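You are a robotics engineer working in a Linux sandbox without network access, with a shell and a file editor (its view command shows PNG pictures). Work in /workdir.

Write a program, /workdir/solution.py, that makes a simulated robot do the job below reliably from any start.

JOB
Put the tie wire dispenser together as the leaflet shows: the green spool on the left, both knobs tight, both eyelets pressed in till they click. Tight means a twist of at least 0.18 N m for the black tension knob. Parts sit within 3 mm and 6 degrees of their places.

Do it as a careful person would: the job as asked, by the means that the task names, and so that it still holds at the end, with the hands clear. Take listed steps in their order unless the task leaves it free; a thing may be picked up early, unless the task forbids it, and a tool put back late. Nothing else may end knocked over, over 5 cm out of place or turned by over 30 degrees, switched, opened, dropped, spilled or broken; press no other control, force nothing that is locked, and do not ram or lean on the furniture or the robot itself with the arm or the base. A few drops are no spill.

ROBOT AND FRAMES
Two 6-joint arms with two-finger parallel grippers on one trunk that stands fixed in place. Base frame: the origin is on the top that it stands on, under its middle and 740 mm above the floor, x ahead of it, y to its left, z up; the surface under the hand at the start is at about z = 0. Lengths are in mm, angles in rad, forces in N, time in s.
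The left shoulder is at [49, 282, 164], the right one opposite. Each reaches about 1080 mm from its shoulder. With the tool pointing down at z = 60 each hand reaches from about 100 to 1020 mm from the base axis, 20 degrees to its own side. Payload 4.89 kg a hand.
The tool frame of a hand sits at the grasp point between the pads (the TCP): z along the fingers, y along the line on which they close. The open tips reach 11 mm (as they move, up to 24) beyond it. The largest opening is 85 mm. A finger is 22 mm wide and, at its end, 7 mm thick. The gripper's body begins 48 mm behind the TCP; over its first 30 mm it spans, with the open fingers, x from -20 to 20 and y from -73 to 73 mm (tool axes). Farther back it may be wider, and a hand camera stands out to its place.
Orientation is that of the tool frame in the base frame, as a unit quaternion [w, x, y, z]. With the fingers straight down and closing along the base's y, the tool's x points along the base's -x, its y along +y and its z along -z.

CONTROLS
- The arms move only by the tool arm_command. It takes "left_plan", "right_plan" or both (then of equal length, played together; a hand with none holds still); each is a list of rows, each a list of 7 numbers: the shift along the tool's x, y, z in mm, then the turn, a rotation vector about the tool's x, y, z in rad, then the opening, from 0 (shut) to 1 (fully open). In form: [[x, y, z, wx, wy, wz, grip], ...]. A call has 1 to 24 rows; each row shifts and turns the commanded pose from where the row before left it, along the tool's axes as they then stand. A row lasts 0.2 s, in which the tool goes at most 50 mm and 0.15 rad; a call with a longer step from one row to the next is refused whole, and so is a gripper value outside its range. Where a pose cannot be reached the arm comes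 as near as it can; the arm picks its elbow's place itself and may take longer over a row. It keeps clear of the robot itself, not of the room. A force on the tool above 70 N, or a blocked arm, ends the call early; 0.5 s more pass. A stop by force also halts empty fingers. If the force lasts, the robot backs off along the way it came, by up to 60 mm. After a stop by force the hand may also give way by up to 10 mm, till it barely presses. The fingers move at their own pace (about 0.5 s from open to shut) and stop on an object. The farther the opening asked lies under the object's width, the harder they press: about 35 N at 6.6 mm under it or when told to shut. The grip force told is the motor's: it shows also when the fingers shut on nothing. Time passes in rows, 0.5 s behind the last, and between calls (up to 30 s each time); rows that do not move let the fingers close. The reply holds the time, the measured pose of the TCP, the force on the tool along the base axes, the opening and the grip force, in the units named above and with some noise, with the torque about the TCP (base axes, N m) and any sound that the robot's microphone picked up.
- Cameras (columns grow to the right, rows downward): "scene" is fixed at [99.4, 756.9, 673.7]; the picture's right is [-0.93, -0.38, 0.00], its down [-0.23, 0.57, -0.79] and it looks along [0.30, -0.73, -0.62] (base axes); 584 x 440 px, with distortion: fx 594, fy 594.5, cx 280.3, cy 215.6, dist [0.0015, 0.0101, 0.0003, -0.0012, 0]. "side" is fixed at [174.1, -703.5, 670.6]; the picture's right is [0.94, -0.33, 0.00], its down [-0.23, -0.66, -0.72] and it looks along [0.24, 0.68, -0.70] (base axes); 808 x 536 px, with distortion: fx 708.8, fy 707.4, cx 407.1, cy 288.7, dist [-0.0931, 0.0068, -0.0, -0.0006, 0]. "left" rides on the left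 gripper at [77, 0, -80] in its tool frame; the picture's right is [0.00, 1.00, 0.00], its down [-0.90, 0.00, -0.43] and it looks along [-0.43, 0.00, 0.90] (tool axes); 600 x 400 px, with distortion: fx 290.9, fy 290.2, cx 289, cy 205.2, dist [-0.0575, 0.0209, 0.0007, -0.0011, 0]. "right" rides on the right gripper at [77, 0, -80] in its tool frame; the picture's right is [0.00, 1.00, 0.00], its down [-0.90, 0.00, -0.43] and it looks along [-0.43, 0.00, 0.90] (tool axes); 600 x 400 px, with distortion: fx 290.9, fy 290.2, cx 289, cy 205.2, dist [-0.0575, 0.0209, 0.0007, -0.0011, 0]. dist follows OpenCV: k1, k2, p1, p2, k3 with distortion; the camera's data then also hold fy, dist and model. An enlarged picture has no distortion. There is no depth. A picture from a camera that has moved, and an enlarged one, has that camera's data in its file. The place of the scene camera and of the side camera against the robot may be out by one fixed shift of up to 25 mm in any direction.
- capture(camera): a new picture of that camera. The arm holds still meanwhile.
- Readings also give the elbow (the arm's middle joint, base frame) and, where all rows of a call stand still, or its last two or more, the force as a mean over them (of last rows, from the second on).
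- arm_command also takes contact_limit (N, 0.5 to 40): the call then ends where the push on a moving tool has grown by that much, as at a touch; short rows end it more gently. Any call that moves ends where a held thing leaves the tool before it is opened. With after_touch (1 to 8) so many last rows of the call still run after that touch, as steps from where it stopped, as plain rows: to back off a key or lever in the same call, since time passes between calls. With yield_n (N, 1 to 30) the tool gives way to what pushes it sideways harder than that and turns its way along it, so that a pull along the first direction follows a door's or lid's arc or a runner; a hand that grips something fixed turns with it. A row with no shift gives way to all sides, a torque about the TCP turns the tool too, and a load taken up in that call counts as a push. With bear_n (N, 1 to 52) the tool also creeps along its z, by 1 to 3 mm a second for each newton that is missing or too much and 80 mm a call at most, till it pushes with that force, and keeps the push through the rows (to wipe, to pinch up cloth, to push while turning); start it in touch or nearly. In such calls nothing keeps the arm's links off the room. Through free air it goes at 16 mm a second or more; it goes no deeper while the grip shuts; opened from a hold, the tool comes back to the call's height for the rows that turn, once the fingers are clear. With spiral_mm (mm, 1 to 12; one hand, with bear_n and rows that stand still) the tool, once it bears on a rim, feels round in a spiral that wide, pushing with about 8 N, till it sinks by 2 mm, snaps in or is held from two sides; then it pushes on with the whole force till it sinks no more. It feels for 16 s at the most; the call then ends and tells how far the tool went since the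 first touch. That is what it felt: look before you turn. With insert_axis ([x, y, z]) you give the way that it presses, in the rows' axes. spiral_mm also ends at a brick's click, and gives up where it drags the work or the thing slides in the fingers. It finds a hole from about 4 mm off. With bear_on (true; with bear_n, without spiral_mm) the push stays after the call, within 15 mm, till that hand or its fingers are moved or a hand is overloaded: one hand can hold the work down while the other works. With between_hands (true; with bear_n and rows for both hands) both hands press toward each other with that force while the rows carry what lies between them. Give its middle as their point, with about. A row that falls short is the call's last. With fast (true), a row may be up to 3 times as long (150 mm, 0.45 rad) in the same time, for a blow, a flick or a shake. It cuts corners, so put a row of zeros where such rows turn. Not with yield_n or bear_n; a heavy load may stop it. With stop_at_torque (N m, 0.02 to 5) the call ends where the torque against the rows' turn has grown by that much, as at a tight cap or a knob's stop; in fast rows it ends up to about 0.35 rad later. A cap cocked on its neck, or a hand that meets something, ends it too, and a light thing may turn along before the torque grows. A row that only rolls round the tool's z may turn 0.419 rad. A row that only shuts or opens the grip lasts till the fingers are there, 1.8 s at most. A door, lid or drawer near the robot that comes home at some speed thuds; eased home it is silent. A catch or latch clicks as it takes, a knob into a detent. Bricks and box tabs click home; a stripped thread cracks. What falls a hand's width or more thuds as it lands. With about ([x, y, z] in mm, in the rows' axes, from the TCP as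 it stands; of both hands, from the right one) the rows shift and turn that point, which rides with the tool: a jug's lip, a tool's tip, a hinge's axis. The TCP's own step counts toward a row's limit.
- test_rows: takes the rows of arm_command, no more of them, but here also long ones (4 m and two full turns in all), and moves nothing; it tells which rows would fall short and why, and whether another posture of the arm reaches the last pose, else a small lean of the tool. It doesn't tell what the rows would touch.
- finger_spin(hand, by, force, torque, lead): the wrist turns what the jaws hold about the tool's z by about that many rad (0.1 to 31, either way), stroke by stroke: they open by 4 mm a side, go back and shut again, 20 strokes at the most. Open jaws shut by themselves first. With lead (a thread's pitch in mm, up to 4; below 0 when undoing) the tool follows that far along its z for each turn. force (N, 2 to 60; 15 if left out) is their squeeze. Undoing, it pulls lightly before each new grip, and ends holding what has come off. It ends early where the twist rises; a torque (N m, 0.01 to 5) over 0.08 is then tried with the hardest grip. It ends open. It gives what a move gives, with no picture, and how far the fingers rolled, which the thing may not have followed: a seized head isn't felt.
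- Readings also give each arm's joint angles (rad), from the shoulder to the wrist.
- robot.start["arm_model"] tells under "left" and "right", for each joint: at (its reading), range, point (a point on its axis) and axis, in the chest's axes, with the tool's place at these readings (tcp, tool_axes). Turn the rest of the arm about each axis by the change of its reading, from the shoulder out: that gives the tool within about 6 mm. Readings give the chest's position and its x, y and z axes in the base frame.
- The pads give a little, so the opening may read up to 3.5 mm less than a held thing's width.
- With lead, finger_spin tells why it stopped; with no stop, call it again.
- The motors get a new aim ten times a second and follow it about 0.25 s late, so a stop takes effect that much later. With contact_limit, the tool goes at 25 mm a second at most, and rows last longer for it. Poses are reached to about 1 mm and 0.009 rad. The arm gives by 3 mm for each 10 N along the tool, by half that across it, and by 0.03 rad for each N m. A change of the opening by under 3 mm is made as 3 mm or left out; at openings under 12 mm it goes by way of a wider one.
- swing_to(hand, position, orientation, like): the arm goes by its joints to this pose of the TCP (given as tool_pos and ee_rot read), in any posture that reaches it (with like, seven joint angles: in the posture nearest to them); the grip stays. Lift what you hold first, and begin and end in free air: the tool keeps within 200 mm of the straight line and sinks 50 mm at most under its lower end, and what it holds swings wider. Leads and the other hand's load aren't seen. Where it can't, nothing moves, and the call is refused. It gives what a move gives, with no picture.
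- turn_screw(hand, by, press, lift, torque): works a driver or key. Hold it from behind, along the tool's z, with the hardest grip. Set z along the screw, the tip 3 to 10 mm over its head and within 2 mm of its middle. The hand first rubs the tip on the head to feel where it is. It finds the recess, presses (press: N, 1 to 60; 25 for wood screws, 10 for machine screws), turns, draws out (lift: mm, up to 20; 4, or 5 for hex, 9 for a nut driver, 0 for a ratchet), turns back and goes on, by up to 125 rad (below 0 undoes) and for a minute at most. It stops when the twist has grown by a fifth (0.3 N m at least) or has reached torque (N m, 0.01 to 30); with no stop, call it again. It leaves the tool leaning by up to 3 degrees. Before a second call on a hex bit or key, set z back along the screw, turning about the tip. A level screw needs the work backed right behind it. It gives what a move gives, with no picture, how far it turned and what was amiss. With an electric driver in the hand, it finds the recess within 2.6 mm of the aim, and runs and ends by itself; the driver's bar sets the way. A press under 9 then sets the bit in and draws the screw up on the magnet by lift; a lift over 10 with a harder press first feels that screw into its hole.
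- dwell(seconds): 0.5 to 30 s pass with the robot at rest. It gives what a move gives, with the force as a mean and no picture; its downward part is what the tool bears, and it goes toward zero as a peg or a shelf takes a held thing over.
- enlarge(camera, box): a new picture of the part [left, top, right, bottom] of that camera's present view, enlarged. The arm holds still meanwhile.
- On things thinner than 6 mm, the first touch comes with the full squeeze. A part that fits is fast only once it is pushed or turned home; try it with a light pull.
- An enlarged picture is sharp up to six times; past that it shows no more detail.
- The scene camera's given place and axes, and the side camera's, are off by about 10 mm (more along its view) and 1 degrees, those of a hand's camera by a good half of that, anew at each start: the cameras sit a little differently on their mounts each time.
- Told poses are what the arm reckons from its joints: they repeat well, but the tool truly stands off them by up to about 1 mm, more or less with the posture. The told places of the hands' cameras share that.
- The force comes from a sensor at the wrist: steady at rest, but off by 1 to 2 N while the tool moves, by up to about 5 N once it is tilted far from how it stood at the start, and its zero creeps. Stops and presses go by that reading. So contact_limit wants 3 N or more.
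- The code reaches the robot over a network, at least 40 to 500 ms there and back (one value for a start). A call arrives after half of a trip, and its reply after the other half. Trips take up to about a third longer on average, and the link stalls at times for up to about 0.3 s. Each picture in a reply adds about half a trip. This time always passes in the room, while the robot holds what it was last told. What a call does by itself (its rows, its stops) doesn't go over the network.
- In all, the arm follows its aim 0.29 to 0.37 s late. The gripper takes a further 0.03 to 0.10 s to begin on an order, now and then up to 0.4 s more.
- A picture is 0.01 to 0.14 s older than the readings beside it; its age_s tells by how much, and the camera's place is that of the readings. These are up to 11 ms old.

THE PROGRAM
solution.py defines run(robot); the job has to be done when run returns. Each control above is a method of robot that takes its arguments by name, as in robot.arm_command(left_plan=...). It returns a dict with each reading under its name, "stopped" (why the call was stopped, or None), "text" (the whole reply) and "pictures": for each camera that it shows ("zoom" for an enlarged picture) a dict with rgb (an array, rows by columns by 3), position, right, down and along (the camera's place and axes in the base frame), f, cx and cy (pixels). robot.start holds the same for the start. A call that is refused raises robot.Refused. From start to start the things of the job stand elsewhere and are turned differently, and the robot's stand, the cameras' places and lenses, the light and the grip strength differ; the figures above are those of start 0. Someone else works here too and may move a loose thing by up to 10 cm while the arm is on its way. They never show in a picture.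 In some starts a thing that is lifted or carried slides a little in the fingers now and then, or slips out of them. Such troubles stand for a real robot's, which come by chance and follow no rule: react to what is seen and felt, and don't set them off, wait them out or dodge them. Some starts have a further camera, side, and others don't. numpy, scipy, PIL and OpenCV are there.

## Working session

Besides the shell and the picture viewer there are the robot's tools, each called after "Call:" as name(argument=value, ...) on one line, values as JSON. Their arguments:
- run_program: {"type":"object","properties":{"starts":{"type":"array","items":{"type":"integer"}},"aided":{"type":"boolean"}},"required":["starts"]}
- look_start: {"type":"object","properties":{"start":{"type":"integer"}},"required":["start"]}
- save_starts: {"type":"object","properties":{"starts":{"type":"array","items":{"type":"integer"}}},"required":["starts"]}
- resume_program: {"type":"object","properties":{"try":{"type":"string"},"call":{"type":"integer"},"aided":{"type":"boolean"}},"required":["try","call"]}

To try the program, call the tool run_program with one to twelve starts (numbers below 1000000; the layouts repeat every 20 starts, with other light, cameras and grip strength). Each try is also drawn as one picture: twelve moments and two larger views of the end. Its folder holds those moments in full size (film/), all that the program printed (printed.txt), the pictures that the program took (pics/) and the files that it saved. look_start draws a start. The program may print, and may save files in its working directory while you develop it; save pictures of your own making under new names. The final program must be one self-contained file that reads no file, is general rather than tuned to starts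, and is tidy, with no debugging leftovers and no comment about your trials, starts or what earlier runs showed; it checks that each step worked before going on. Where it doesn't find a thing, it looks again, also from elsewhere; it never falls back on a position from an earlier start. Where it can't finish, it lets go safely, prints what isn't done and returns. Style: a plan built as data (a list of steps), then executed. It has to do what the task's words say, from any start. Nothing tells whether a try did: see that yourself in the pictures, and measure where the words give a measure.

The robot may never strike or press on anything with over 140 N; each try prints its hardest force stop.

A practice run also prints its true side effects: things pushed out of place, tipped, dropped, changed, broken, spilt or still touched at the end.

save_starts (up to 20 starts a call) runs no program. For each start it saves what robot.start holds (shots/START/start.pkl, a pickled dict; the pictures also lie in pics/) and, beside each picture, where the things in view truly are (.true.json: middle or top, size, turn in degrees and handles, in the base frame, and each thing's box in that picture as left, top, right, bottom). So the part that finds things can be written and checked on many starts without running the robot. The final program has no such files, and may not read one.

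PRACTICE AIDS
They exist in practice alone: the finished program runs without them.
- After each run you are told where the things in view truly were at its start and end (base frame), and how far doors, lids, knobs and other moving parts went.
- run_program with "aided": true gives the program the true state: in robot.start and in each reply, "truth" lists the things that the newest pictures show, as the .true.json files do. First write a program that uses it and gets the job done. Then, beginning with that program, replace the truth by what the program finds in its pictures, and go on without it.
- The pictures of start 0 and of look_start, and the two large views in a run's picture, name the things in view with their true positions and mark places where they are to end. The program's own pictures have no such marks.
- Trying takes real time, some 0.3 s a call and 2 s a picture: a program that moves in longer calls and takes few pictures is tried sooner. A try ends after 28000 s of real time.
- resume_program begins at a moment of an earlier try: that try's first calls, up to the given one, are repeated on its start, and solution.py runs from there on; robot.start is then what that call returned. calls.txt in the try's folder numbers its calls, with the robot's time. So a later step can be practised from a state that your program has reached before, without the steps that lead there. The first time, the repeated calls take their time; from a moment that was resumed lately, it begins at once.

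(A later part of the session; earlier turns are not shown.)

```bash
cd /workdir && cat src/40_arm.py src/45_planning.py
```

```text
# ---------------------------------------------------------------------------
# The arms, and keeping them clear of things
# ---------------------------------------------------------------------------
SHOULDER = np.array([60.0, -420.0, 164.0])      # on the right arm's base axis
UPPER_ARM, FOREARM, WRIST_SIDE, WRIST_AHEAD, TOOL_LENGTH = 425.0, 392.0, 134.0, 100.0, 242.0
JOINT_LOW, JOINT_HIGH = np.array([(-1.7, 2.4), (-1.4, 1.7), (0.4, 2.83), (-1.0, 4.5), (0.4, 2.74), (-2.95, 2.95)]).T
# From the base to the flange: each link's radius and the number of balls that stand for it.
LINKS = ((80, 3), (68, 3), (55, 8), (62, 3), (45, 8), (48, 3), (48, 3), (46, 3))
BALL_LINK = np.repeat(np.arange(len(LINKS)), [count for _, count in LINKS])
BALL_SHARE = np.concatenate([np.linspace(0, 1, count) for _, count in LINKS])[:, None]
BALL_RADIUS = np.array(LINKS)[BALL_LINK, 0]
FINGER_MARGIN, HAND_MARGIN, LINK_MARGIN, TRAVEL_SLACK = 1.2, 5.0, 10.0, 15.0
ROW_SHIFT, ROW_TURN, ROW_ROLL = 45.0, 0.135, 0.41


class Arm:
    """An arm's kinematics, elbow up. The last joint counts as a roll about the tool's z."""

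    def __init__(self, side):
        self.side, self.mirror = side, np.array([1.0, -side, 1.0])

    def mirrored(self, pose):
        return Pose(pose.p * self.mirror, pose.R * self.mirror * self.mirror[:, None])

    def joints(self, pose, leeway=0.0):
        """The joint angles that give the pose; None if it is out of reach."""
        pose = self.mirrored(pose)
        wrist = pose.p - TOOL_LENGTH * pose.z - SHOULDER
        radius = np.hypot(wrist[0], wrist[1])
        if radius < WRIST_SIDE + 20 - 100 * leeway:
            return None
        swing = np.arctan2(wrist[1], wrist[0]) - np.arcsin(WRIST_SIDE / radius)
        out = np.array([np.cos(swing), np.sin(swing), 0])
        bend = np.arccos(np.clip(pose.z[1] * out[0] - pose.z[0] * out[1], -1, 1))
        lean = np.arctan2(-pose.z @ out, -pose.z[2])
        ahead = np.cos(lean) * out - np.sin(lean) * UP
        a, b = (wrist - WRIST_AHEAD * ahead) @ out, wrist[2] - WRIST_AHEAD * ahead[2]
        elbow = np.arccos(np.clip((a * a + b * b - UPPER_ARM ** 2 - FOREARM ** 2) / (2 * UPPER_ARM * FOREARM), -1, 1))
        lift = np.arctan2(a, b) - np.arctan2(FOREARM * np.sin(elbow), UPPER_ARM + FOREARM * np.cos(elbow))
        roll = np.arctan2(ahead @ pose.R[:, 1], -ahead @ pose.R[:, 0])
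        q = np.array([swing, lift, elbow, lift + elbow - lean, bend, -self.side * roll])
        return q if np.all((q > JOINT_LOW - leeway) & (q < JOINT_HIGH + leeway)) else None

    def chain(self, q):
        """The tool's pose at these joint angles, and the middles of the balls that stand for the links."""
        out, aside = np.array([(np.cos(q[0]), np.sin(q[0]), 0), (-np.sin(q[0]), np.cos(q[0]), 0)])
        upper, fore, raised = (np.sin(a) * out + np.cos(a) * UP for a in (q[1], q[1] + q[2], q[1] + q[2] - q[3]))
        ahead = np.cross(aside, raised)
        z = np.cos(q[4]) * aside - np.sin(q[4]) * raised
        axes = np.column_stack([-ahead, np.cross(ahead, z), z]) @ rot(UP * -self.side * q[5])
        nodes = SHOULDER + np.cumsum([-120 * UP, 120 * UP, 138 * aside, UPPER_ARM * upper, -131 * aside,
                                      FOREARM * fore, 127 * aside, WRIST_AHEAD * ahead, 100 * z], axis=0)
        balls = nodes[BALL_LINK] * (1 - BALL_SHARE) + nodes[BALL_LINK + 1] * BALL_SHARE
        return self.mirrored(Pose(nodes[-2] + TOOL_LENGTH * z, axes)), balls * self.mirror


def hand_at(pose, opening, load=None):
    """Fingers, hand and what they hold, as things."""
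    bodies = [Thing(fingers(round(opening)), pose), Thing(HAND, pose)]
    return bodies + ([load.moved(pose @ load.pose)] if load else [])


def straight(start, goal, step=ROW_SHIFT, turn=ROW_TURN):
    """Poses on the straight way to the goal, a row apart."""
    distance, bend = start.gap(goal)
    count = int(max(distance / step, bend / turn)) + 1
    return [start.toward(goal, (i + 1) / count) for i in range(count)]


class Space:
    """What an arm has to keep clear of: things, itself, the balls of the other arm, and poses that are barred."""

    def __init__(self, arm, things, other_balls, barred=()):
        self.arm, self.things, self.other_balls, self.barred = arm, things, other_balls, barred

    def slack(self, pose, opening, load=None, leeway=0.0):
        """How much room the arm has beyond its margins, up to TRAVEL_SLACK."""
        q = self.arm.joints(pose, leeway)
        if q is None or any(np.all(np.less(pose.gap(barred), (15, 0.15))) for barred in self.barred):
            return -np.inf
        balls = self.arm.chain(q)[1]
        moving, wrist, trunk = BALL_LINK >= 2, BALL_LINK >= 6, BALL_LINK <= 2
        between = norm(balls[:, None] - np.vstack([balls, self.other_balls])) - BALL_RADIUS[:, None]
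        between -= np.tile(BALL_RADIUS, 2)
        gaps = [between[moving, len(balls):].min(), between[wrist, :trunk.sum()].min()]
        gaps += [(thing.distance(balls[moving], 90) - BALL_RADIUS[moving]).min() for thing in self.things]
        near = np.concatenate([BALL_LINK <= 4, BALL_LINK >= 0])
        centres, radii = np.vstack([balls, self.other_balls])[near], np.tile(BALL_RADIUS, 2)[near]
        bodies = hand_at(pose, opening, load)
        gaps += [(body.distance(centres, 110) - radii).min() for body in bodies]
        return min(TRAVEL_SLACK, min(gaps) - LINK_MARGIN,
                   *(body.gap(thing, TRAVEL_SLACK + margin + 1) - margin
                     for body, margin in zip(bodies, (FINGER_MARGIN, HAND_MARGIN, 0)) for thing in self.things))

    def swing(self, start, goal):
        """Poses, a row apart, by which the joints turn evenly from start to goal; None if either is out of reach."""
        first, last = self.arm.joints(start, 0.1), self.arm.joints(goal, 0.1)
        if first is None or last is None:
            return None
        shares = np.linspace(0, 1, 13)
        poses = [self.arm.chain(first + (last - first) * share)[0] for share in shares]
        rows = np.cumsum([0] + [np.max(np.divide(a.gap(b), (0.9 * ROW_SHIFT, 0.95 * ROW_TURN))) + 1e-6
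                                for a, b in zip(poses, poses[1:])])
        return [self.arm.chain(first + (last - first) * share)[0]
                for share in np.interp(np.linspace(0, rows[-1], int(rows[-1]) + 2), rows, shares)]

    def routes(self, start, goal, opening, load):
        """Clear ways to the goal, the lowest first: straight up, across, straight down."""
        def slack(pose, carried=None):
            return self.slack(pose, opening, carried, 0.1)

        ends = [slack(start), slack(goal)]
        levels = [level for level in range(60, 480, 35) if level > min(start.p[2], goal.p[2]) + 15]
        for wanted, level in itertools.product((TRAVEL_SLACK, 5, min(0, *ends) - 2), [0] + levels):
            tops = [pose.shifted(UP * max(level - pose.p[2], 0)) for pose in (start, goal)]
            across = self.swing(*tops)
            if across and all(slack(pose, load) >= wanted for pose in [tops[1]] + across):
                up, down = straight(start, tops[0], 30), straight(tops[1], goal, 30)
                if all(slack(pose) > min(end, 0) - 1 for leg, end in zip((up, down), ends) for pose in leg):
                    yield (up if level > start.p[2] else []) + across + ([tops[1]] + down if level > goal.p[2] else [])


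# ---------------------------------------------------------------------------
# Choosing grips and poses
# ---------------------------------------------------------------------------
MAX_LEAN = np.radians(62)       # of the tool from straight down
APPROACH = 60.0                 # from where the hand takes its last look to where it grips
YAWS = np.arange(24) * np.pi / 12
NEXT_FACE = {"bottom": "side", "side": "top"}


@dataclass(frozen=True, eq=False)
class Grip:
    """A way to hold a part: from which face, tilted by how much about the closing line, and the part in the tool."""
    face: str
    tilt: float
    width: float
    held: Pose
    cost: float

    def tool(self, part_pose):
        return part_pose @ self.held.inverse()


@dataclass(eq=False)
class Goal:
    """Poses, any of which will do for a part; how high over them it comes free, and how far it may be dropped."""
    poses: list
    entry: float
    drop: float
    cost: float = 0.0
    roll: float = None      # of the wrist, if one is wished


@dataclass(eq=False)
class Placing:
    """A pose chosen from a goal, and how high over it the part is let go."""
    pose: Pose
    drop: float
    cost: float


@dataclass(eq=False)
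class Pick:
    """How a hand takes a part, and where it brings it; with no goal it passes it to the other hand."""
    hand: object
    part: Thing
    grip: Grip
    opening: float
    goal: Goal
    cost: float


def grips_across(face, frame, width, height, tilt, sideways, depths, cost=0.0):
    """Grips, the best first, on a body whose height runs along the frame's z and whose width along its y."""
    axes = downward(0, tilt).T
    touching = np.linspace(-height / 2, height / 2, 41)[:, None] * axes[:, 2]
    errors = np.array([(0.7, 0, 0), (-0.7, 0, 0), (0, 0, 0.7)])[:, None]
    grips = []
    for x, depth in itertools.product(sideways, depths):
        points = touching + [x, 0, -depth] + errors
        on_pad = (np.abs(points[..., 0]) < PAD_HALF) & (points[..., 2] < 0) & (points[..., 2] > -PAD_LENGTH)
        cover = on_pad.mean(1).min() * height
        if cover > max(3.8, 0.3 * height):
            thinness = max(0, 1 - cover / min(0.8 * height, 26)) + 0.4 * max(0, 1 - (depth + cover / 2) / 6)
            grips.append(Grip(face, tilt, width, Pose([x, 0, tip(width) - depth], axes) @ frame.inverse(),
                              cost + 3 * thinness + 0.02 * abs(x) + 0.005 * depth))
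    return sorted(grips, key=lambda grip: grip.cost)


@lru_cache(None)
def grip_families(kind):
    """All grips on a kind of part, grouped by how the part is turned in the tool."""
    if kind is BRIDGE:
        faces = [("top", 0, 22, 8), ("side", 1, 8, 22), ("side", -1, 8, 22), ("bottom", 2, 22, 8)]
        families = [grips_across(face, Pose([0, station, 0], rot(Y_AXIS * quarters * np.pi / 2) @ rot(UP * np.pi / 2)),
                                 width, height, tilt, [0], (8, 6, 4, 2.5, 1, -1), (station / 40) ** 2)
                    for face, quarters, width, height in faces for station in (0, -25, 25, -45, 45)
                    for tilt in np.radians([0, -20, 20, -40, 40])]
    else:
        flush = kind.height / 2 - 1.5
        families = [grips_across("top", Pose(), kind.width, kind.height, np.radians(degrees),
                                 (0, -4, 4, -6.5, 6.5, -8.5, 8.5) if degrees else [0],
                                 (12, 7, 2, -4, -9) if kind.shape is SPOOL else
                                 flush + np.array([0, -1, -2, -3] + [1.5, 3, 5] * (degrees != 0)))
                    for degrees in range(-165, 181, 15) if abs(degrees) <= 90 or not kind.reversible]
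        lengthwise = Pose([0, 0, kind.height / 2 - kind.stand] * np.array(0.5), np.roll(np.eye(3), 1, axis=0))
        families.append(grips_across("side", lengthwise, kind.height / 2 + kind.stand, 0.8 * kind.width, 0, [0], (6, 3, 0)))
    return [family for family in families if family]


def same_placements(part):
    """The poses that the part's symmetry makes one and the same."""
    if part.kind is BRIDGE:
        return [part.pose @ Pose(R=rot(UP * yaw)) for yaw in (0, np.pi)]
    axis = part.pose.z
    axes = rot(UP * np.arctan2(axis[1], axis[0])) @ rot(Y_AXIS * angle(axis, UP))
    flips = (0, np.pi) if part.kind.reversible else (0,)
    return [Pose(part.pose.p, axes @ rot(Y_AXIS * flip) @ rot(UP * yaw)) for flip in flips for yaw in YAWS]


def awkwardness(arm, tool, roll=0.0):
    """A cost for how the arm stands at this pose; infinite where it can't."""
    lean = np.arccos(np.clip(-tool.z[2], -1, 1))
    q = arm.joints(tool) if lean < MAX_LEAN else None
    if q is None:
        return np.inf
    return 1.5 * lean ** 2 + 0.08 * (q[5] - roll) ** 2 + 8 * max(0, q[2] - 2.7) + 3 * max(0, abs(q[0]) - 1.1)


def cheapest(options, work_out):
    """The cheapest result of work_out over (least cost, *arguments) options, trying as few as it can."""
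    best = None
    for least, *arguments in sorted(options, key=lambda option: option[0]):
        if least > (best.cost - 0.05 if best else 1e3):
            break
        result = work_out(least, *arguments)
        if result and (best is None or result.cost < best.cost):
            best = result
    return best


def plan_placing(space, grip, goal):
    """The best way to bring a part, so held, straight down to the goal; None if there is none."""
    def slack(pose, rise):
        tool = grip.tool(pose).shifted(UP * rise)
        return min(space.slack(tool, opening) for opening in (grip.width, grip.width + 14))

    def work_out(cost, pose):
        if any(slack(pose, rise) < 0 for rise in np.linspace(goal.drop, goal.entry + 30, 4)):
            return None
        return Placing(pose, goal.drop, cost + 0.15 * max(0, 6 - slack(pose, goal.drop + 6)))

    weight = 1 if goal.roll is None else 5
    best = cheapest([(weight * awkwardness(space.arm, grip.tool(pose), goal.roll or 0), pose) for pose in goal.poses],
                    work_out)
    while best and best.drop > 0 and slack(best.pose, max(best.drop - 3, 0)) >= 0:
        best.drop = max(best.drop - 3, 0)
    return best


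def fingertip_gaps(space, tools, openings, spread):
    """For each pose of the tool, the least gap of its fingertips if they come down that far off to any side."""
    tips = np.vstack([shape.points[shape.points[:, 2] > tip(opening) - 7]
                      for opening in openings for shape in [fingers(round(opening))]])
    points = np.array([tool.world(tips) for tool in tools])[:, None]
    points = points + spread * np.array([X_AXIS, -X_AXIS, Y_AXIS, -Y_AXIS])[:, None]
    return np.min([thing.distance(points, 5).min((1, 2)) for thing in space.things
                   if thing.distance(tools[0].p[None], 90)[0] < 90] + [np.full(len(tools), 5)], axis=0)


def clear_grip(space, part, family):
    """The best grip of a family for which there is room, with the opening to come in with and the cost."""
    tools = [grip.tool(part.pose) for grip in family]
    options = []
    for play, spread, cost in ((18, 5, 0), (14, 1.5, 0.8), (8, 0.5, 2)):
        opening = family[0].width + play
        gaps = fingertip_gaps(space, tools, (family[0].width, opening), spread)
        options += [(grip.cost + cost, grip, tool, opening)
                    for grip, tool, gap in zip(family, tools, gaps) if gap >= FINGER_MARGIN][:2]
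    for cost, grip, tool, opening in sorted(options, key=lambda option: option[0]):
        if (min(body.gap(part, 3) for body in hand_at(tool, opening)) > 2.5 and space.slack(tool, grip.width) >= 0
                and all(space.slack(tool.shifted(-tool.z * back), opening) >= 0 for back in (0, 20, 40, APPROACH))
                and space.slack(tool.shifted(UP * 40), grip.width) >= 0):
            return grip, opening, cost
    return None


def plan_pick(spaces, part, goals_for):
    """The best way for one of the hands to take the part; None if there is none.

    spaces gives each hand's space and cost; goals_for(grip) where a grip could bring the part, and at what cost.
    """
    @lru_cache(None)
    def can_reach(hand, grip, goal):
        return plan_placing(spaces[hand][0], grip, goal) if goal else passing_grip(grip)

    def work_out(least, hand, family, pose, goal):
        found = clear_grip(spaces[hand][0], part.moved(pose), family)
        if found is None or not can_reach(hand, found[0], goal):
            return None
        grip, opening, cost = found
        return Pick(hand, part.moved(pose), grip, opening, goal, least - family[0].cost + cost)

    options = []
    for family, pose in itertools.product(grip_families(part.kind), same_placements(part)):
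        for hand, (space, hand_cost) in spaces.items():
            least = hand_cost + family[0].cost + awkwardness(space.arm, family[0].tool(pose))
            options += [(least + cost, hand, family, pose, goal) for goal, cost in goals_for(family[0])]
    return cheapest(options, work_out)


def passing_grip(giving):
    """The grip in which the other hand can take the bridge over, with the bridge in that hand; None if none."""
    giver = hand_at(giving.held.inverse(), giving.width + 12)
    options = []
    for family in grip_families(BRIDGE):
        if family[0].tilt == 0 and family[0].face == NEXT_FACE.get(giving.face):
            for yaw in (0, np.pi):
                grip = replace(family[0], held=family[0].held @ Pose(R=rot(UP * yaw)))
                tool = grip.held.inverse()
                if all(a.gap(b, 8) > 6 for back in (0, 30) for opening in (grip.width, grip.width + 18)
                       for a in hand_at(tool.shifted(-tool.z * back), opening) for b in giver):
                    options.append(grip)
    return min(options, key=lambda grip: grip.cost, default=None)


def plan_passing(giver_space, taker_space, giving, taking):
    """A pose in the air at which both hands can hold the bridge; None if there is none."""
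    level = turn_onto(unit(giving.held.inverse().z + taking.held.inverse().z), -UP)
    poses = [Pose([x, y, 250], rot(UP * yaw) @ level) for x in (300, 370) for y in (-150, 0, 150) for yaw in YAWS]

    def work_out(cost, pose):
        given, taken = giving.tool(pose), taking.tool(pose)
        load = part_at(BRIDGE, giving.held)
        giver_balls = giver_space.arm.chain(giver_space.arm.joints(given))[1]
        shared = Space(taker_space.arm, taker_space.things, giver_balls)
        if all(giver_space.slack(given.shifted(-given.z * back), 40, load) >= TRAVEL_SLACK
               and shared.slack(taken.shifted(-taken.z * back), 40) >= 5 for back in (0, APPROACH + 20)):
            return Placing(pose, 0, cost)
        return None

    return cheapest([(awkwardness(giver_space.arm, giving.tool(pose)) + awkwardness(taker_space.arm, taking.tool(pose)),
                      pose) for pose in poses], work_out)


def aimed(point, distance, axes):
    """The pose of the tool, with these axes, whose camera looks at the point from that distance."""
    return Pose(point - axes @ (CAMERA.p + CAMERA.z * distance), axes)


def plan_look(space, present, target, distance, earlier):
    """A nearby pose from which the camera sees the target, and from another side than in the earlier views."""
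    def work_out(cost, tool):
        eye = tool.world(CAMERA.p)
        if space.slack(tool, MAX_OPENING) < TRAVEL_SLACK:
            return None
        hidden = np.any([thing.hides(target.points, eye, -2) for thing in space.things], axis=0).mean()
        return Placing(tool, 0, cost + 8 * hidden)

    point, now = target.pose.p, space.arm.joints(present, 0.1)
    options = []
    for yaw, pitch, farther in itertools.product(YAWS[::2], (-0.25, 0, 0.25, CAMERA_PITCH, 0.7, 0.95), (0, 90)):
        tool = aimed(point, distance + farther, downward(yaw, pitch))
        q = space.arm.joints(tool)
        parallax = min([angle(tool.R @ CAMERA.z, point - view.camera.p) for view in earlier] + [0.58])
        if q is not None and parallax > 0.2:
            options.append((np.abs(q - (q if now is None else now)).sum() + awkwardness(space.arm, tool)
                            + farther / 30 + 25 * (0.58 - parallax), tool))
    best = cheapest(options, work_out)
    return best and best.pose
```

```bash
cd /workdir && cat src/50_robot.py src/55_bench.py
```

```text
# ---------------------------------------------------------------------------
# A hand: moving, gripping and taking pictures
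# ---------------------------------------------------------------------------
MAX_ROWS = 24


class Mishap(Exception):
    """Something didn't go as planned, and the step has to be taken up afresh."""


class Hand:
    """One arm with its gripper and its camera."""

    def __init__(self, robot, name, readings):
        self.robot, self.name, self.readings = robot, name, readings
        self.arm = Arm(1 if name == "left" else -1)
        self.lens = robot.start["pictures"][name]
        self.opening = MAX_OPENING      # as last asked for
        self.kind = self.grip = None    # of the part that it holds
        self.mount, self.wood = Pose(), (0, 0, 0)
        self.foot = None                # as this hand's camera has it
        self.biases = []                # of the pictures' told places against the readings
        self.sounds = []

    def reading(self, name):
        return np.array(self.readings[f"{self.name}_{name}"], float)

    @property
    def pose(self):
        bias = np.median(self.biases[-9:], axis=0) if self.biases else 0
        return Pose(self.reading("tool_pos") + bias, Rotation.from_quat(np.roll(self.reading("ee_rot"), -1)).as_matrix())

    @property
    def width(self):
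        return float(np.clip(self.reading("grip_width"), 0, MAX_OPENING))

    @property
    def load(self):
        return self.grip and part_at(self.kind, self.grip.held)

    @property
    def roll(self):
        return -self.arm.side * self.reading("joint angles")[-1]

    def bodies(self):
        return hand_at(self.pose, self.width, self.load)

    def balls(self):
        return self.arm.chain([*np.delete(self.reading("joint angles"), 2)[:5], self.roll])[1]

    def holds(self):
        """Whether the fingers are pressing on something as wide as the part they were to take."""
        return bool(self.grip and -4 < self.width - self.grip.width < 2.5 and self.reading("grip_force") > 5)

    def row(self, shift=(0, 0, 0), turn=(0, 0, 0)):
        return [*map(float, shift), *map(float, turn), float(self.opening / MAX_OPENING)]

    def rows(self, poses):
        return [self.row(a.local(b.p), rotvec(a.R.T @ b.R)) for a, b in zip([self.pose] + poses, poses)]

    def command(self, rows, **options):
        """Plays the rows and tells whether they were stopped; a part that slips out is a mishap."""
        reply = self.robot.arm_command(**{f"{self.name}_plan": rows}, **options)
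        self.readings.update(reply)
        self.sounds.append(str(reply.get("heard", "")))
        if self.grip and not self.holds():
            raise Mishap(f"the {self.kind.name} is no longer in the {self.name} hand")
        return bool(reply["stopped"])

    def follow(self, path, **options):
        """Goes through the poses, one a row. Tells whether a stop that was asked for came; any other is a mishap."""
        while path:
            lead_in = straight(self.pose, path[0], 49, 0.148)
            if len(lead_in) > 2:
                raise Mishap(f"the {self.name} arm fell short")
            count = MAX_ROWS - len(lead_in) + 1
            if self.command(self.rows(lead_in + path[1:count]), **options):
                if not options:
                    raise Mishap(f"the {self.name} arm was stopped: {self.readings['stopped']}")
                return True
            path = path[count:]
        return False

    def reaches(self, path):
        """Whether the robot holds that it can follow the path."""
        every = len(path) // (MAX_ROWS - 2) + 1
        reply = self.robot.test_rows(**{f"{self.name}_plan": self.rows(path[every - 1:-1:every] + path[-1:])})
        return "fall short" not in reply["text"]

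    def move(self, goal, step=20.0, **options):
        return self.follow(straight(self.pose, goal, step), **options)

    def settle(self, goal, tolerance=0.35):
        """Goes straight to the goal and corrects till the hand stands on it."""
        for _ in range(5):
            self.move(goal)
            error, turn = self.pose.gap(goal)
            if norm(np.cross(self.pose.p - goal.p, goal.z)) < tolerance and error < 3 * tolerance and turn < 0.012:
                return
        if error > 2.5:
            raise Mishap(f"the {self.name} arm can't get to its place")

    def touch(self, goal, force=6.0):
        """Feels its way straight to the goal; gives the distance by which a touch left it short."""
        self.move(goal, 4.5, contact_limit=force)
        return norm(self.pose.p - goal.p)

    def open_to(self, opening):
        self.grip, self.opening = None, min(opening, MAX_OPENING)
        self.command([self.row()])

    def take(self, kind, grip):
        """Shuts the fingers on a part; tells whether they have it."""
        self.open_to(grip.width - 10 if grip.width > 24 else 0)
        self.kind, self.grip = kind, grip
        if not self.holds():
            self.grip = None
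        return bool(self.grip)

    def picture(self, point=None, span=0.0):
        """An enlarged picture that takes in span mm around the point, or all that the camera sees."""
        size = np.array(self.lens["rgb"].shape[1::-1])
        middle, half = size / 2, size / 2
        if point is not None:
            seen = (self.pose @ CAMERA @ self.mount).local(point)
            ray = seen[:2] / max(seen[2], 1)
            ray *= 1 + self.lens.get("dist", [0])[0] * min(ray @ ray, 1)
            half = half * np.clip(self.lens["f"] * span / max(seen[2], 1) / size[1], 1 / 6, 1)
            middle = np.clip(ray * self.lens["f"] + [self.lens["cx"], self.lens["cy"]], half, size - half)
        box = [int(round(x)) for x in (*(middle - half), *(middle + half))]
        return self.robot.enlarge(camera=self.name, box=box)["pictures"]["zoom"]

    def view(self, point=None, span=0.0, screens=()):
        view = View(self.picture(point, span), self.mount, self.wood)
        view.tool = view.told @ CAMERA.inverse()
        view.screens = [Thing(fingers(round(self.width)), view.tool), *screens]
        self.biases.append(view.tool.p - self.reading("tool_pos"))
        return view

    def rest(self):
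        """Lets the arm come to rest, as it must before a picture."""
        self.command([self.row()])


# ---------------------------------------------------------------------------
# The bench: what is known of it, getting about over it, and looking at it
# ---------------------------------------------------------------------------
# Places of a camera from the foot (ahead, out to its own side, up), with the tool's pitch.
VIEWPOINTS = ((-60, 290, 520, 0.25), (-10, 150, 470, 0.3), (-130, 420, 450, 0.3), (60, 380, 490, 0.4))
# Yaw, pitch and distance of the looks at the foot by which a camera's mount is found.
CALIBRATION_LOOKS = ((0, 0.45, 340), (-1.3, 0, 250), (0, -0.25, 250), (1.3, 0, 250))
CLEAR_HEIGHT = 400.0


class Bench:
    """Both hands and the things around them."""

    def __init__(self, robot):
        readings = dict(robot.start)
        self.hands = [Hand(robot, name, readings) for name in ("left", "right")]
        self.fixtures = [Thing(shape, Pose()) for shape in (TABLE, WALL, MAST)]
        self.board = self.foot = None
        self.clutter = []       # the leaflet, and heaps of cloth
        self.loose = []         # parts that lie about
        self.filled = []        # seats that have their part
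        self.doubted = []       # parts seen from afar that a close look didn't bear out
        self.barred = []        # hands and poses that the robot declined

    def other(self, hand):
        return self.hands[hand is self.hands[0]]

    def mounted(self, foot):
        return [part_at(seat.kind, foot.pose @ seat.pose) for seat in self.filled]

    def things(self, hand, without=None):
        """All that is known to be on the bench, as this hand has it."""
        foot = hand.foot or self.foot
        dispenser = [self.board, foot, *self.mounted(foot)] if foot else []
        return self.fixtures + self.clutter + dispenser + [part for part in self.loose if part is not without]

    def space(self, hand, without=None, alone=False):
        """What the hand has to keep clear of; alone, if the other is taken to be out of the way."""
        other = self.other(hand)
        return Space(hand.arm, self.things(hand, without) + ([] if alone else other.bodies()),
                     other.balls() + 1000 * alone * UP, [pose for whose, pose in self.barred if whose is hand])

    def travel(self, hand, goal, opening=None, onward=()):
        """Goes to the goal by a clear way, having made sure that the arm can also go onward from there."""
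        widest = max(hand.width, opening or 0)
        routes = list(itertools.islice(self.space(hand).routes(hand.pose, goal, widest, hand.load), 0, 7, 3))
        for route in routes:
            if hand.reaches(route + list(onward)):
                hand.opening = opening or hand.opening
                hand.follow(route)
                hand.follow(straight(hand.pose, goal) + [goal])
                return
        self.barred.append((hand, [goal, *onward][-1]))
        raise Mishap(f"the {hand.name} hand has no clear way")

    def viewpoint(self, hand, index=0):
        ahead, aside, height, pitch = VIEWPOINTS[index]
        x, y, _ = self.board.pose.p if self.board else (350, 0, 0)
        return aimed(np.array([x + ahead, y + hand.arm.side * aside, height]), 0, downward(0, pitch))

    def park(self, hand, index=0):
        if hand.pose.gap(self.viewpoint(hand, index))[0] > 10:
            self.travel(hand, self.viewpoint(hand, index), None if hand.grip else MAX_OPENING)

    def look(self, hand, point, span, without=None, screens=()):
        """A view of that span around the point, with whatever may stand in its way."""
        sight = line(hand.pose.world(CAMERA.p), point, 20)[0]
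        things = [thing for thing in self.things(hand, without) if thing not in (self.board, self.fixtures[0])]
        things += [self.board.moved(self.board.pose.shifted(-3 * UP)), *self.other(hand).bodies()[:2], *screens]
        return hand.view(point, span, [thing for thing in things if thing.distance(sight, span).min() < span])

    def survey(self):
        """Finds the foot, sets each camera by it, and finds the leaflet, other clutter and the parts."""
        for hand in self.hands:
            hand.move(hand.pose.shifted(UP * max(CLEAR_HEIGHT - hand.pose.p[2], 0)), 40)
        wide = self.sight_foot()
        self.board = Thing(BOARD, self.foot.pose)
        self.clutter = [find_leaflet([], self.board)]
        for hand in self.hands:
            self.set_camera(hand)
            self.park(hand)
        self.foot = self.hands[0].foot.moved(self.hands[0].foot.pose.toward(self.hands[1].foot.pose, 0.5))
        self.board = Thing(BOARD, Pose([*self.foot.pose.p[:2], BOARD_TOP], self.foot.pose.R))
        for hand in self.hands:
            hand.wood = hand.wood + wood_tone(hand.view(), self.board)
        wide = [hand.view() for hand in self.hands]
        self.clutter = [find_leaflet(wide, self.board)] + [heap for view in wide for heap in find_heaps(view, self.foot)]
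        self.search(KINDS)

    def sight_foot(self):
        for index in range(len(VIEWPOINTS)):
            for hand in self.hands:
                self.park(hand, index)
            for hand in self.hands:
                self.foot = find_foot(hand.view())
                if self.foot:
                    return
        raise Mishap("the dispenser's foot is nowhere to be seen")

    def set_camera(self, hand):
        """Finds how the camera sits on its mount, and the foot's exact place, from several sides."""
        self.park(self.other(hand))
        middle, views = self.foot.pose.world([0, 0, 26]), []
        for yaw, pitch, distance in CALIBRATION_LOOKS:
            self.travel(hand, aimed(middle, distance, downward(hand.arm.side * yaw, pitch)))
            views.append(hand.view(middle, 210))
        foot, mount = calibrate(self.foot, views)
        if min(view.match(foot) for view in views) < 0.45:
            raise Mishap(f"the {hand.name} camera doesn't make out the foot")
        hand.foot, hand.mount = foot, mount

    def missing(self, kind):
        return kind.count - sum(x.kind is kind for x in self.loose + self.filled + [h for h in self.hands if h.grip])

    def search(self, kinds):
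        """Looks from one viewpoint after another till all parts of these kinds are accounted for."""
        for index in range(len(VIEWPOINTS)):
            if not any(self.missing(kind) for kind in kinds):
                return
            for hand in self.hands:
                self.park(hand, index)
            tiles = [(hand, hand.view([self.board.pose.p[0] + ahead, hand.pose.p[1], 0], 400 + 30 * index))
                     for hand in self.hands for ahead in (-130, 110)]
            for kind in kinds:
                self.follow_leads(kind, tiles, self.missing(kind) + 3 + 2 * index)

    def follow_leads(self, kind, tiles, tries):
        """Enlarges the likeliest signs of a kind of part, and notes the parts that they turn out to be."""
        leads = []
        for hand, tile in tiles if self.missing(kind) else ():
            found = bar_leads(tile, [self.board, self.foot]) if kind is BRIDGE else round_leads(kind, tile, self.board)
            for merit, lead in found:
                unlikely = any(thing.hides(lead.pose.p[None], tile.camera.p, 8)[0]
                               for thing in self.clutter + self.doubted + [self.foot])
                leads.append((merit * (0.3 if unlikely else 1), hand, tile, lead))
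        tried = []
        for _, hand, tile, lead in sorted(leads, key=lambda entry: -entry[0]):
            if not self.missing(kind) or len(tried) == tries:
                return
            known = self.loose + self.mounted(self.foot)
            if (any(norm(lead.pose.p - spot) < 0.6 * kind.width for spot in tried)
                    or any(part.hides(lead.pose.p[None], tile.camera.p, 2)[0] for part in known)):
                continue
            tried.append(lead.pose.p)
            view = self.look(hand, lead.pose.p, 3 * kind.shape.radius + 20)
            part = recognise(attitudes(lead, view), [view], 0.8 * kind.shape.radius)
            if part and -15 < part.pose.p[2] < 130 and all(norm(part.pose.p - x.pose.p) > 9 for x in known):
                self.loose.append(part)

    def inspect(self, hand, part):
        """Looks at a loose part from close by and from several sides; gives it as it truly lies."""
        self.park(self.other(hand))
        kind, views, lead = part.kind, [], part
        for _ in range(3):
            tool = plan_look(self.space(hand, part), hand.pose, lead, 195 + kind.shape.radius, views)
            if tool is None:
                break
            self.travel(hand, tool, MAX_OPENING)
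            views.append(self.look(hand, lead.pose.p, 2.2 * kind.shape.radius + 36, part))
            found = recognise(attitudes(lead, views[-1]), views[-2:], 30)
            lead = found or lead
            if found and len(views) > 1:
                found = come_to_rest(found, [self.fixtures[0], self.board, hand.foot], views[-1].camera.p)
                self.loose[self.loose.index(part)] = found
                return found
            if lead is part and len(views) > 1:
                break
        self.loose.remove(part)
        self.doubted.append(part)
        raise Mishap(f"the {kind.name} isn't where it was seen")
```

```bash
cd /workdir && cat src/60_job.py src/70_plan.py
```

```text
# ---------------------------------------------------------------------------
# Handling the parts
# ---------------------------------------------------------------------------
THREAD_PITCH = 1.25
WOUND_BACK, STROKE = -2.8, 5.6      # the wrist's roll before a stroke, and the length of one
FREE_RUN = 27.0                     # rad that a started knob turns before it may begin to bear
TIGHT, ENOUGH = 0.26, 0.22          # N m: the twist aimed at, and the least that counts


@dataclass(frozen=True, eq=False)
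class Seat:
    """A part's place in the foot's frame; how high over it the part comes free, and how far it may be dropped."""
    kind: Kind
    pose: Pose
    entry: float
    drop: float = 0.0
    on: "Seat" = None       # the part that takes it, if not the foot


class Fitter(Bench):
    """Fetches the parts and fits them."""

    def __init__(self, robot):
        super().__init__(robot)
        self.last_hand = self.hands[1]

    # ----- where a part may go

    def seat_goal(self, seat):
        poses = [pose for pose in same_placements(part_at(seat.kind, self.foot.pose @ seat.pose)) if pose.z[2] > 0]
        return Goal(poses, seat.entry, seat.drop, roll=WOUND_BACK if seat.kind is KNOB else None)

    def free_spots(self, side, without=None):
        """Points on the bare board, the roomiest and handiest for that side first."""
        spots = self.board.pose.world([(x, y, 0) for x in range(-100, 101, 20) for y in range(-380, 381, 20)])
        room = np.min([thing.distance(spots + 25 * UP) for thing in self.things(self.hands[0], without)
                       if thing not in (self.board, self.fixtures[0])], axis=0)
        bumps = Thing(Shape(boxes=BOARD.boxes[1:].reshape(-1, 6)), self.board.pose).distance(spots)
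        cost = 0.003 * norm(spots[:, :2] - [370, side * 220]) - np.minimum(room, 95) / 30 - np.minimum(bumps, 45) / 12
        return spots[np.argsort(cost)]

    def staging_goals(self, part):
        """Goals on the board for a round part to be gripped anew: standing, and lying."""
        kind, spot = part.kind, self.free_spots(np.sign(part.pose.p[1]), part)[0]
        standing = [Pose(spot + UP * kind.stand, rot(UP * yaw)) for yaw in YAWS]
        lying = [Pose(spot + UP * kind.width / 2, rot(UP * yaw) @ rot(Y_AXIS * lean))
                 for yaw in YAWS for lean in (np.pi / 2, -np.pi / 2)]
        return Goal(standing, 0, 1.5), Goal(lying, 0, 1.5)

    def plan_fetch(self, part, seat, goal, usual):
        """The best way to take the part toward its goal, if need be by way of another grip."""
        standing, lying = self.staging_goals(part)

        def goals_for(grip):
            tilt = abs(grip.tilt)
            if part.kind is BRIDGE:
                return [(goal, 2 * tilt)] if grip.face == "top" else [(None, 3 if grip.face == "side" else 6)]
            if grip.face == "side":
                return [(lying, 12)] if abs(part.pose.z[2]) < 0.7 else []
            direct = [(goal, 0.4 * (tilt > 0) + 1.5 * tilt ** 2)] if tilt <= (MAX_LEAN if seat.drop > 2 else 0) else []
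            if tilt < MAX_LEAN:
                return direct + [(standing, 3 + 2 * tilt ** 2 + 4 * (tilt == 0))]
            return [(lying, 8 + 2 * (tilt - np.pi / 2) ** 2)] if part.pose.z[2] < -0.3 else []

        spaces = {hand: (self.space(hand, part, alone=True), 0 if hand is usual else 1.5) for hand in self.hands}
        pick = plan_pick(spaces, part, goals_for)
        if pick is None:
            self.loose.append(self.loose.pop(self.loose.index(part)))
            raise Mishap(f"there is no room to grip the {part.kind.name}")
        return pick

    # ----- fetching

    def fetch(self, seat):
        """Gets a part for the seat into a hand, held so that it can be fitted; gives that hand."""
        goal = self.seat_goal(seat)
        for _ in range(4):
            if not any(part.kind is seat.kind for part in self.loose):
                self.search([seat.kind])
            part = next((part for part in self.loose if part.kind is seat.kind), None)
            if part is None:
                raise Mishap(f"no {seat.kind.name} is to be seen")
            usual = self.hands[int(part.pose.p[1] < 0)]
            part = self.inspect(usual, part)
            pick = self.plan_fetch(part, seat, goal, usual)
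            hand = self.last_hand = pick.hand
            self.park(self.other(hand))
            self.grasp(hand, pick.part, pick.grip, pick.opening, part)
            self.loose.remove(part)
            hand.move(hand.pose.shifted(UP * 40), 10)
            if pick.goal is None:
                hand = self.pass_bridge(hand)
            if pick.goal in (goal, None):
                return hand
            self.set_down(hand, pick.goal)
        raise Mishap(f"the {seat.kind.name} can't be had in a fit grip")

    def grasp(self, hand, part, grip, opening, known_as=None):
        """Comes near, takes a last look, and closes the fingers on the part."""
        kind, tool = part.kind, grip.tool(part.pose)
        self.travel(hand, tool.shifted(-tool.z * APPROACH), opening, [tool])
        view = self.look(hand, part.pose.p, 2.2 * kind.shape.radius + 20, known_as)
        stiffness = (0, 0, 30 if known_as else 0, FIXED, FIXED, 0) if kind is BRIDGE else (0, 0, 30) + (FIXED,) * 3
        seen = refit(part, view, 6, stiffness, np.eye(3) if known_as else part.pose.R)
        if view.match(seen) < 0.45:
            raise Mishap(f"the {kind.name} has been moved")
        tool = grip.tool(seen.pose)
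        hand.settle(tool.shifted(-tool.z * (14 + kind.height)))
        short = hand.touch(tool)
        if short > 2.5 or not hand.take(kind, grip):
            hand.open_to(opening)
            hand.move(tool.shifted(-tool.z * APPROACH))
            raise Mishap(f"the fingers missed the {kind.name}")

    def set_down(self, hand, goal):
        """Puts the held part down at the goal on the board, and notes it there."""
        placing = self.carry(hand, goal)
        kind, tool = hand.kind, hand.grip.tool(placing.pose)
        hand.settle(tool.shifted(UP * 10), 1.0)
        hand.touch(tool.shifted(-UP * 4), 5)
        self.loose.insert(0, hand.bodies()[2])
        self.let_go(hand, 40)

    def let_go(self, hand, rise):
        hand.open_to(hand.width + 12)
        hand.move(hand.pose.shifted(UP * rise))

    def pass_bridge(self, giver):
        """Passes the bridge from hand to hand till one has it from the top; gives that hand."""
        while giver.grip.face != "top":
            taker, taking = self.other(giver), passing_grip(giver.grip)
            meeting = taking and plan_passing(self.space(giver, alone=True), self.space(taker, alone=True),
                                              giver.grip, taking)
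            if not meeting:
                raise Mishap("the hands can't meet over the bridge")
            self.travel(giver, giver.grip.tool(meeting.pose))
            self.measure_load(giver)
            self.grasp(taker, giver.bodies()[2], taking, taking.width + 18)
            giver.open_to(giver.width + 12)
            giver.move(giver.pose.shifted(-giver.pose.z * (APPROACH + 20)))
            self.park(giver)
            giver = self.last_hand = taker
        return giver

    # ----- bringing a part to its seat

    def measure_load(self, hand):
        """Sees how the part sits in the fingers; gives the angle by which that differs from what was thought."""
        held = hand.bodies()[2]
        view = self.look(hand, held.pose.p, 2.2 * held.shape.radius + 14)
        seen = fit_held(held, view)
        if seen is None:
            raise Mishap(f"the {hand.kind.name} can't be made out in the fingers")
        before, hand.grip = hand.grip, replace(hand.grip, held=view.tool.inverse() @ seen.pose)
        return before.held.gap(hand.grip.held)[1]

    def carry(self, hand, goal):
        """Carries the held part to just beside and over the goal, and measures it there; gives the placing."""
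        for _ in range(3):
            space = self.space(hand)
            placing = plan_placing(space, hand.grip, goal)
            if placing is None:
                raise Mishap(f"there is no room to put the {hand.kind.name} down so held")
            tool = hand.grip.tool(placing.pose)
            aside = -unit(np.cross(tool.R[:, 1], UP)) * np.sign(np.cross(tool.R[:, 1], UP) @ tool.R[:, 0])
            aside *= 0 if hand.kind is BRIDGE or not goal.entry else hand.kind.width / 2 + 10
            hovers = [tool.shifted(aside * share + UP * (goal.entry + rise)) for rise in (16, 30, 45) for share in (1, 0)]
            self.travel(hand, max(hovers, key=lambda pose: min(space.slack(pose, hand.width, hand.load), 6)))
            if self.measure_load(hand) < 0.12:
                break
        return placing

    def measure_dispenser(self, hand, seat):
        """The foot's frame, as the thing that takes this seat's part shows it from where the hand is."""
        point = hand.foot.pose.world(seat.pose.p)
        offset = seat.on.pose if seat.on else Pose()
        view = self.look(hand, (point + hand.foot.pose.world(offset.p)) / 2, 170, screens=hand.bodies()[2:])
        expected = Thing(seat.on.kind.shape if seat.on else FOOT, hand.foot.pose @ offset)
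        view.screens = [s for s in view.screens if s.shape is not expected.shape]
        seen = refit(expected, view, 6, (0, 0, 10, FIXED, FIXED, 0))
        if view.match(seen) < 0.35:
            raise Mishap("the dispenser can't be made out")
        if not seat.on:
            hand.foot = seen
        return seen.pose @ offset.inverse()

    def put_in(self, seat, depth, force):
        """Fetches the part and lowers it till it is at least that deep past its entry; gives the hand, still shut."""
        hand = self.fetch(seat)
        goal = self.seat_goal(seat)
        for attempt in range(3):
            placing = self.carry(hand, goal)
            frame = self.measure_dispenser(hand, seat)
            tool = hand.grip.tool(frame @ self.foot.pose.inverse() @ placing.pose)
            above = tool.shifted(UP * (seat.entry + 4))
            hand.move(above.shifted(UP * max(hand.pose.p[2] - above.p[2], 0)))
            hand.settle(above, 0.3)
            hand.touch(tool.shifted(UP * (placing.drop or -2)), force)
            if attempt and hand.pose.p[2] - tool.p[2] > seat.entry - depth:
                hand.command([hand.row()] * 2, bear_n=9, spiral_mm=3, insert_axis=list(map(float, -UP @ tool.R)))
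            if hand.pose.p[2] - tool.p[2] <= seat.entry - depth:
                return hand, tool
            hand.move(above.shifted(UP * 10), 8)
        raise Mishap(f"the {seat.kind.name} doesn't go in")

    def confirm(self, hand, seat, lowest=-2.5, highest=2.5):
        """Lets go, and makes sure by a look that the part sits on its seat, or within that range over it."""
        self.let_go(hand, seat.entry + 45)
        hand.rest()
        expected = part_at(seat.kind, hand.foot.pose @ seat.pose.shifted(UP * (lowest + highest) / 2))
        view = self.look(hand, expected.pose.p, 2.2 * seat.kind.shape.radius + 30)
        seen = refit(expected, view, 6, (2, 2, 0, FIXED, FIXED, 0))
        offset = hand.foot.pose.local(seen.pose.p) - seat.pose.p
        if view.match(seen) < 0.45 or norm(offset[:2]) > 2.8 or not lowest < offset[2] < highest:
            self.loose.insert(0, expected.moved(expected.pose.shifted(UP * seat.entry / 3)))
            raise Mishap(f"the {seat.kind.name} doesn't sit right")
        self.filled.append(seat)

    def stand_over(self, seat, roll, opening, rise):
        """Brings a hand upright over a filled seat; gives it, and the tool's pose with the TCP at the seat."""
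        hand = self.last_hand
        self.park(self.other(hand))
        tool = Pose(hand.foot.pose.world(seat.pose.p), downward())
        tool = tool @ Pose(R=rot(UP * (roll - hand.arm.joints(tool)[5])))
        self.travel(hand, tool.shifted(UP * rise), opening)
        return hand, Pose(self.measure_dispenser(hand, seat).world(seat.pose.p), tool.R)

    # ----- the actions of the plan

    def slide_on(self, seat):
        """Slides a ring or a spool down its spindle."""
        hand, _ = self.put_in(seat, seat.entry - seat.drop - 3, 8)
        self.confirm(hand, seat)

    def set_in(self, seat):
        """Sets the bridge into its sockets, or an eyelet into its hole."""
        hand, _ = self.put_in(seat, seat.entry - 3, 6)
        self.confirm(hand, seat, -2.5, 3.5)

    def start_thread(self, seat):
        """Sets a knob on its stud and turns it till a light pull shows that the thread has taken."""
        hand, tool = self.put_in(seat, -2.5, 5)
        stud = Pose((tool @ hand.grip.held).p)
        about_stud = stud.inverse() @ hand.pose
        for _ in range(2):
            hand.follow([stud @ Pose(R=rot(-UP * turn)) @ about_stud for turn in np.arange(1, 20) * ROW_TURN], bear_n=5)
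            about_stud = stud.inverse() @ hand.pose
        hand.command([hand.row(-UP @ hand.pose.R * 2)] * 2 + [hand.row()] * 3)
        if hand.reading("ft_force")[2] > -3.5:
            raise Mishap("the knob's thread hasn't taken")
        hand.open_to(hand.width + 12)
        self.confirm(hand, seat, -2.5, seat.entry + 2.5)

    def tighten(self, seat):
        """Turns a started knob, stroke by stroke, till the twist at the wrist shows it tight."""
        loose, firm = KNOB.width + 12, KNOB.width - 5
        hand, tool = self.stand_over(seat, WOUND_BACK, loose, 75)
        tool = tool.shifted(UP * (tip(KNOB.width) - 2.5))
        hand.settle(tool.shifted(UP * 22))
        if hand.touch(tool) > 3:
            raise Mishap("the fingers don't pass the knob")
        turned, bearing = 0.0, False
        while turned < 3 * FREE_RUN:
            rate = 0.04 if bearing else 0.13 if turned > FREE_RUN else 0.4
            hand.command([hand.row()] * 2)
            idle, start = hand.reading("ft_torque")[2], hand.roll
            hand.opening = 0 if bearing else firm
            stroke = [hand.row(UP * rate * THREAD_PITCH / (2 * np.pi), UP * rate)] * min(int(STROKE / rate), MAX_ROWS - 1)
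            stopped = hand.command([hand.row()] + stroke, stop_at_torque=TIGHT if bearing else 0.11)
            twist = hand.reading("ft_torque")[2] - idle
            if abs(hand.width - KNOB.width) > 3:
                raise Mishap("the fingers don't find the knob")
            if bearing and stopped and twist >= ENOUGH:
                return self.let_go(hand, 45)
            turned, bearing = turned + hand.roll - start, stopped or twist > 0.11
            hand.opening = loose
            back = straight(hand.pose, tool)[-1]
            count = int((hand.roll - WOUND_BACK) / ROW_ROLL) + 1
            hand.command([hand.row(), hand.row(hand.pose.local(tool.p))]
                         + [hand.row(turn=UP * (WOUND_BACK - hand.roll) / count)] * count)
        raise Mishap("the knob doesn't get tight")

    def press_home(self, seat):
        """Presses an eyelet with the shut fingertips till it clicks."""
        hand, tool = self.stand_over(seat, self.last_hand.roll, EYELET.width + 12, 70)
        hand.open_to(0)
        tool = tool.shifted(UP * (EYELET.height / 2 + tip(0)))
        for force in (24, 32, 40):
            hand.settle(tool.shifted(UP * 6), 0.5)
            if hand.touch(tool.shifted(-UP * 3), 4) > 7.5:
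                raise Mishap("the eyelet stands too high to be pressed")
            hand.sounds.clear()
            hand.command([hand.row()] * 8, bear_n=force)
            hand.move(tool.shifted(UP * 10), 5)
            if any("snap" in sound or "click" in sound for sound in hand.sounds):
                return hand.move(tool.shifted(UP * 50))
        raise Mishap("the eyelet doesn't click")

    def clear_hands(self, _=None):
        for hand in (self.last_hand, self.other(self.last_hand)):
            self.park(hand)

    # ----- after a mishap

    def recover(self):
        """Draws both hands back, and lays down on the board what they still hold."""
        for hand in self.hands:
            if not hand.holds():
                hand.open_to(hand.width + 10 if hand.width > 3 else 0)
            if hand.pose.p[2] < 200:
                hand.move(hand.pose.shifted(UP * (200 - hand.pose.p[2])), 15)
        for hand in self.hands:
            if hand.grip:
                self.park(self.other(hand))
                part = hand.bodies()[2]
                spot = self.free_spots(hand.arm.side)[0]
                poses = [Pose(spot + UP * (part.pose.p[2] - part.points[:, 2].min()), rot(UP * yaw) @ part.pose.R)
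                         for yaw in YAWS]
                placing = plan_placing(self.space(hand), hand.grip, Goal(poses, 0, 30))
                tool = hand.grip.tool(placing.pose if placing else poses[0])
                self.travel(hand, tool.shifted(UP * 45))
                hand.touch(tool.shifted(-UP * 20), 5)
                self.loose.insert(0, hand.bodies()[2])
                self.let_go(hand, 60)


# ---------------------------------------------------------------------------
# The plan
# ---------------------------------------------------------------------------
SIDES = (("left", 1), ("right", -1))
ATTEMPTS = 8


@dataclass(frozen=True)
class Step:
    name: str
    action: object
    seat: Seat = None


def on_spindle(kind, side, height, drop):
    return Seat(kind, Pose([SPINDLE_X, side * SPINDLE_Y, height]), SPINDLE_TOP + kind.stand - height, drop)


def build_plan():
    """The leaflet's steps, in its order."""
    bridge = Seat(BRIDGE, Pose([SOCKET_X, 0, 70]), 15)
    plan = [Step("look the bench over", Fitter.survey)]
    plan += [Step(f"{name} brake pad", Fitter.slide_on, on_spindle(PAD, side, 20.5, 39)) for name, side in SIDES]
    plan += [Step("green spool on the left", Fitter.slide_on, on_spindle(GREEN_SPOOL, 1, 50, 6)),
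             Step("bare spool on the right", Fitter.slide_on, on_spindle(BARE_SPOOL, -1, 50, 6))]
    plan += [Step(f"{name} thrust collar", Fitter.slide_on, on_spindle(COLLAR, side, 81, 6)) for name, side in SIDES]
    for name, side in SIDES:
        knob = on_spindle(KNOB, side, 97.5, 0)
        plan += [Step(f"{name} knob started", Fitter.start_thread, knob), Step(f"{name} knob tight", Fitter.tighten, knob)]
    plan += [Step("guide bridge", Fitter.set_in, bridge)]
    for name, side in SIDES:
        eyelet = Seat(EYELET, Pose([SOCKET_X, side * EYELET_HOLE_Y, 79]), 7, 1, bridge)
        plan += [Step(f"{name} eyelet set in", Fitter.set_in, eyelet),
                 Step(f"{name} eyelet clicked home", Fitter.press_home, eyelet)]
    return plan + [Step("hands clear", Fitter.clear_hands)]


def carry_out(fitter, step, troubles):
    """Does a step, taking it up afresh after each mishap; tells whether it got done."""
    for attempt in range(ATTEMPTS):
        try:
            if attempt:
                fitter.recover()
            step.action(fitter, *[step.seat] if step.seat else [])
            return True
        except troubles as trouble:
            print(f"{step.name}: {trouble}")
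    return False


def run(robot):
    fitter, plan, troubles = Fitter(robot), build_plan(), (Mishap, robot.Refused)
    for index, step in enumerate(plan):
        if not carry_out(fitter, step, troubles):
            for ending in (Step("let go", Fitter.recover), plan[-1]):
                carry_out(fitter, ending, troubles)
            print("Not done:", ", ".join(step.name for step in plan[index:-1]))
            return
    print("The dispenser is put together.")
```

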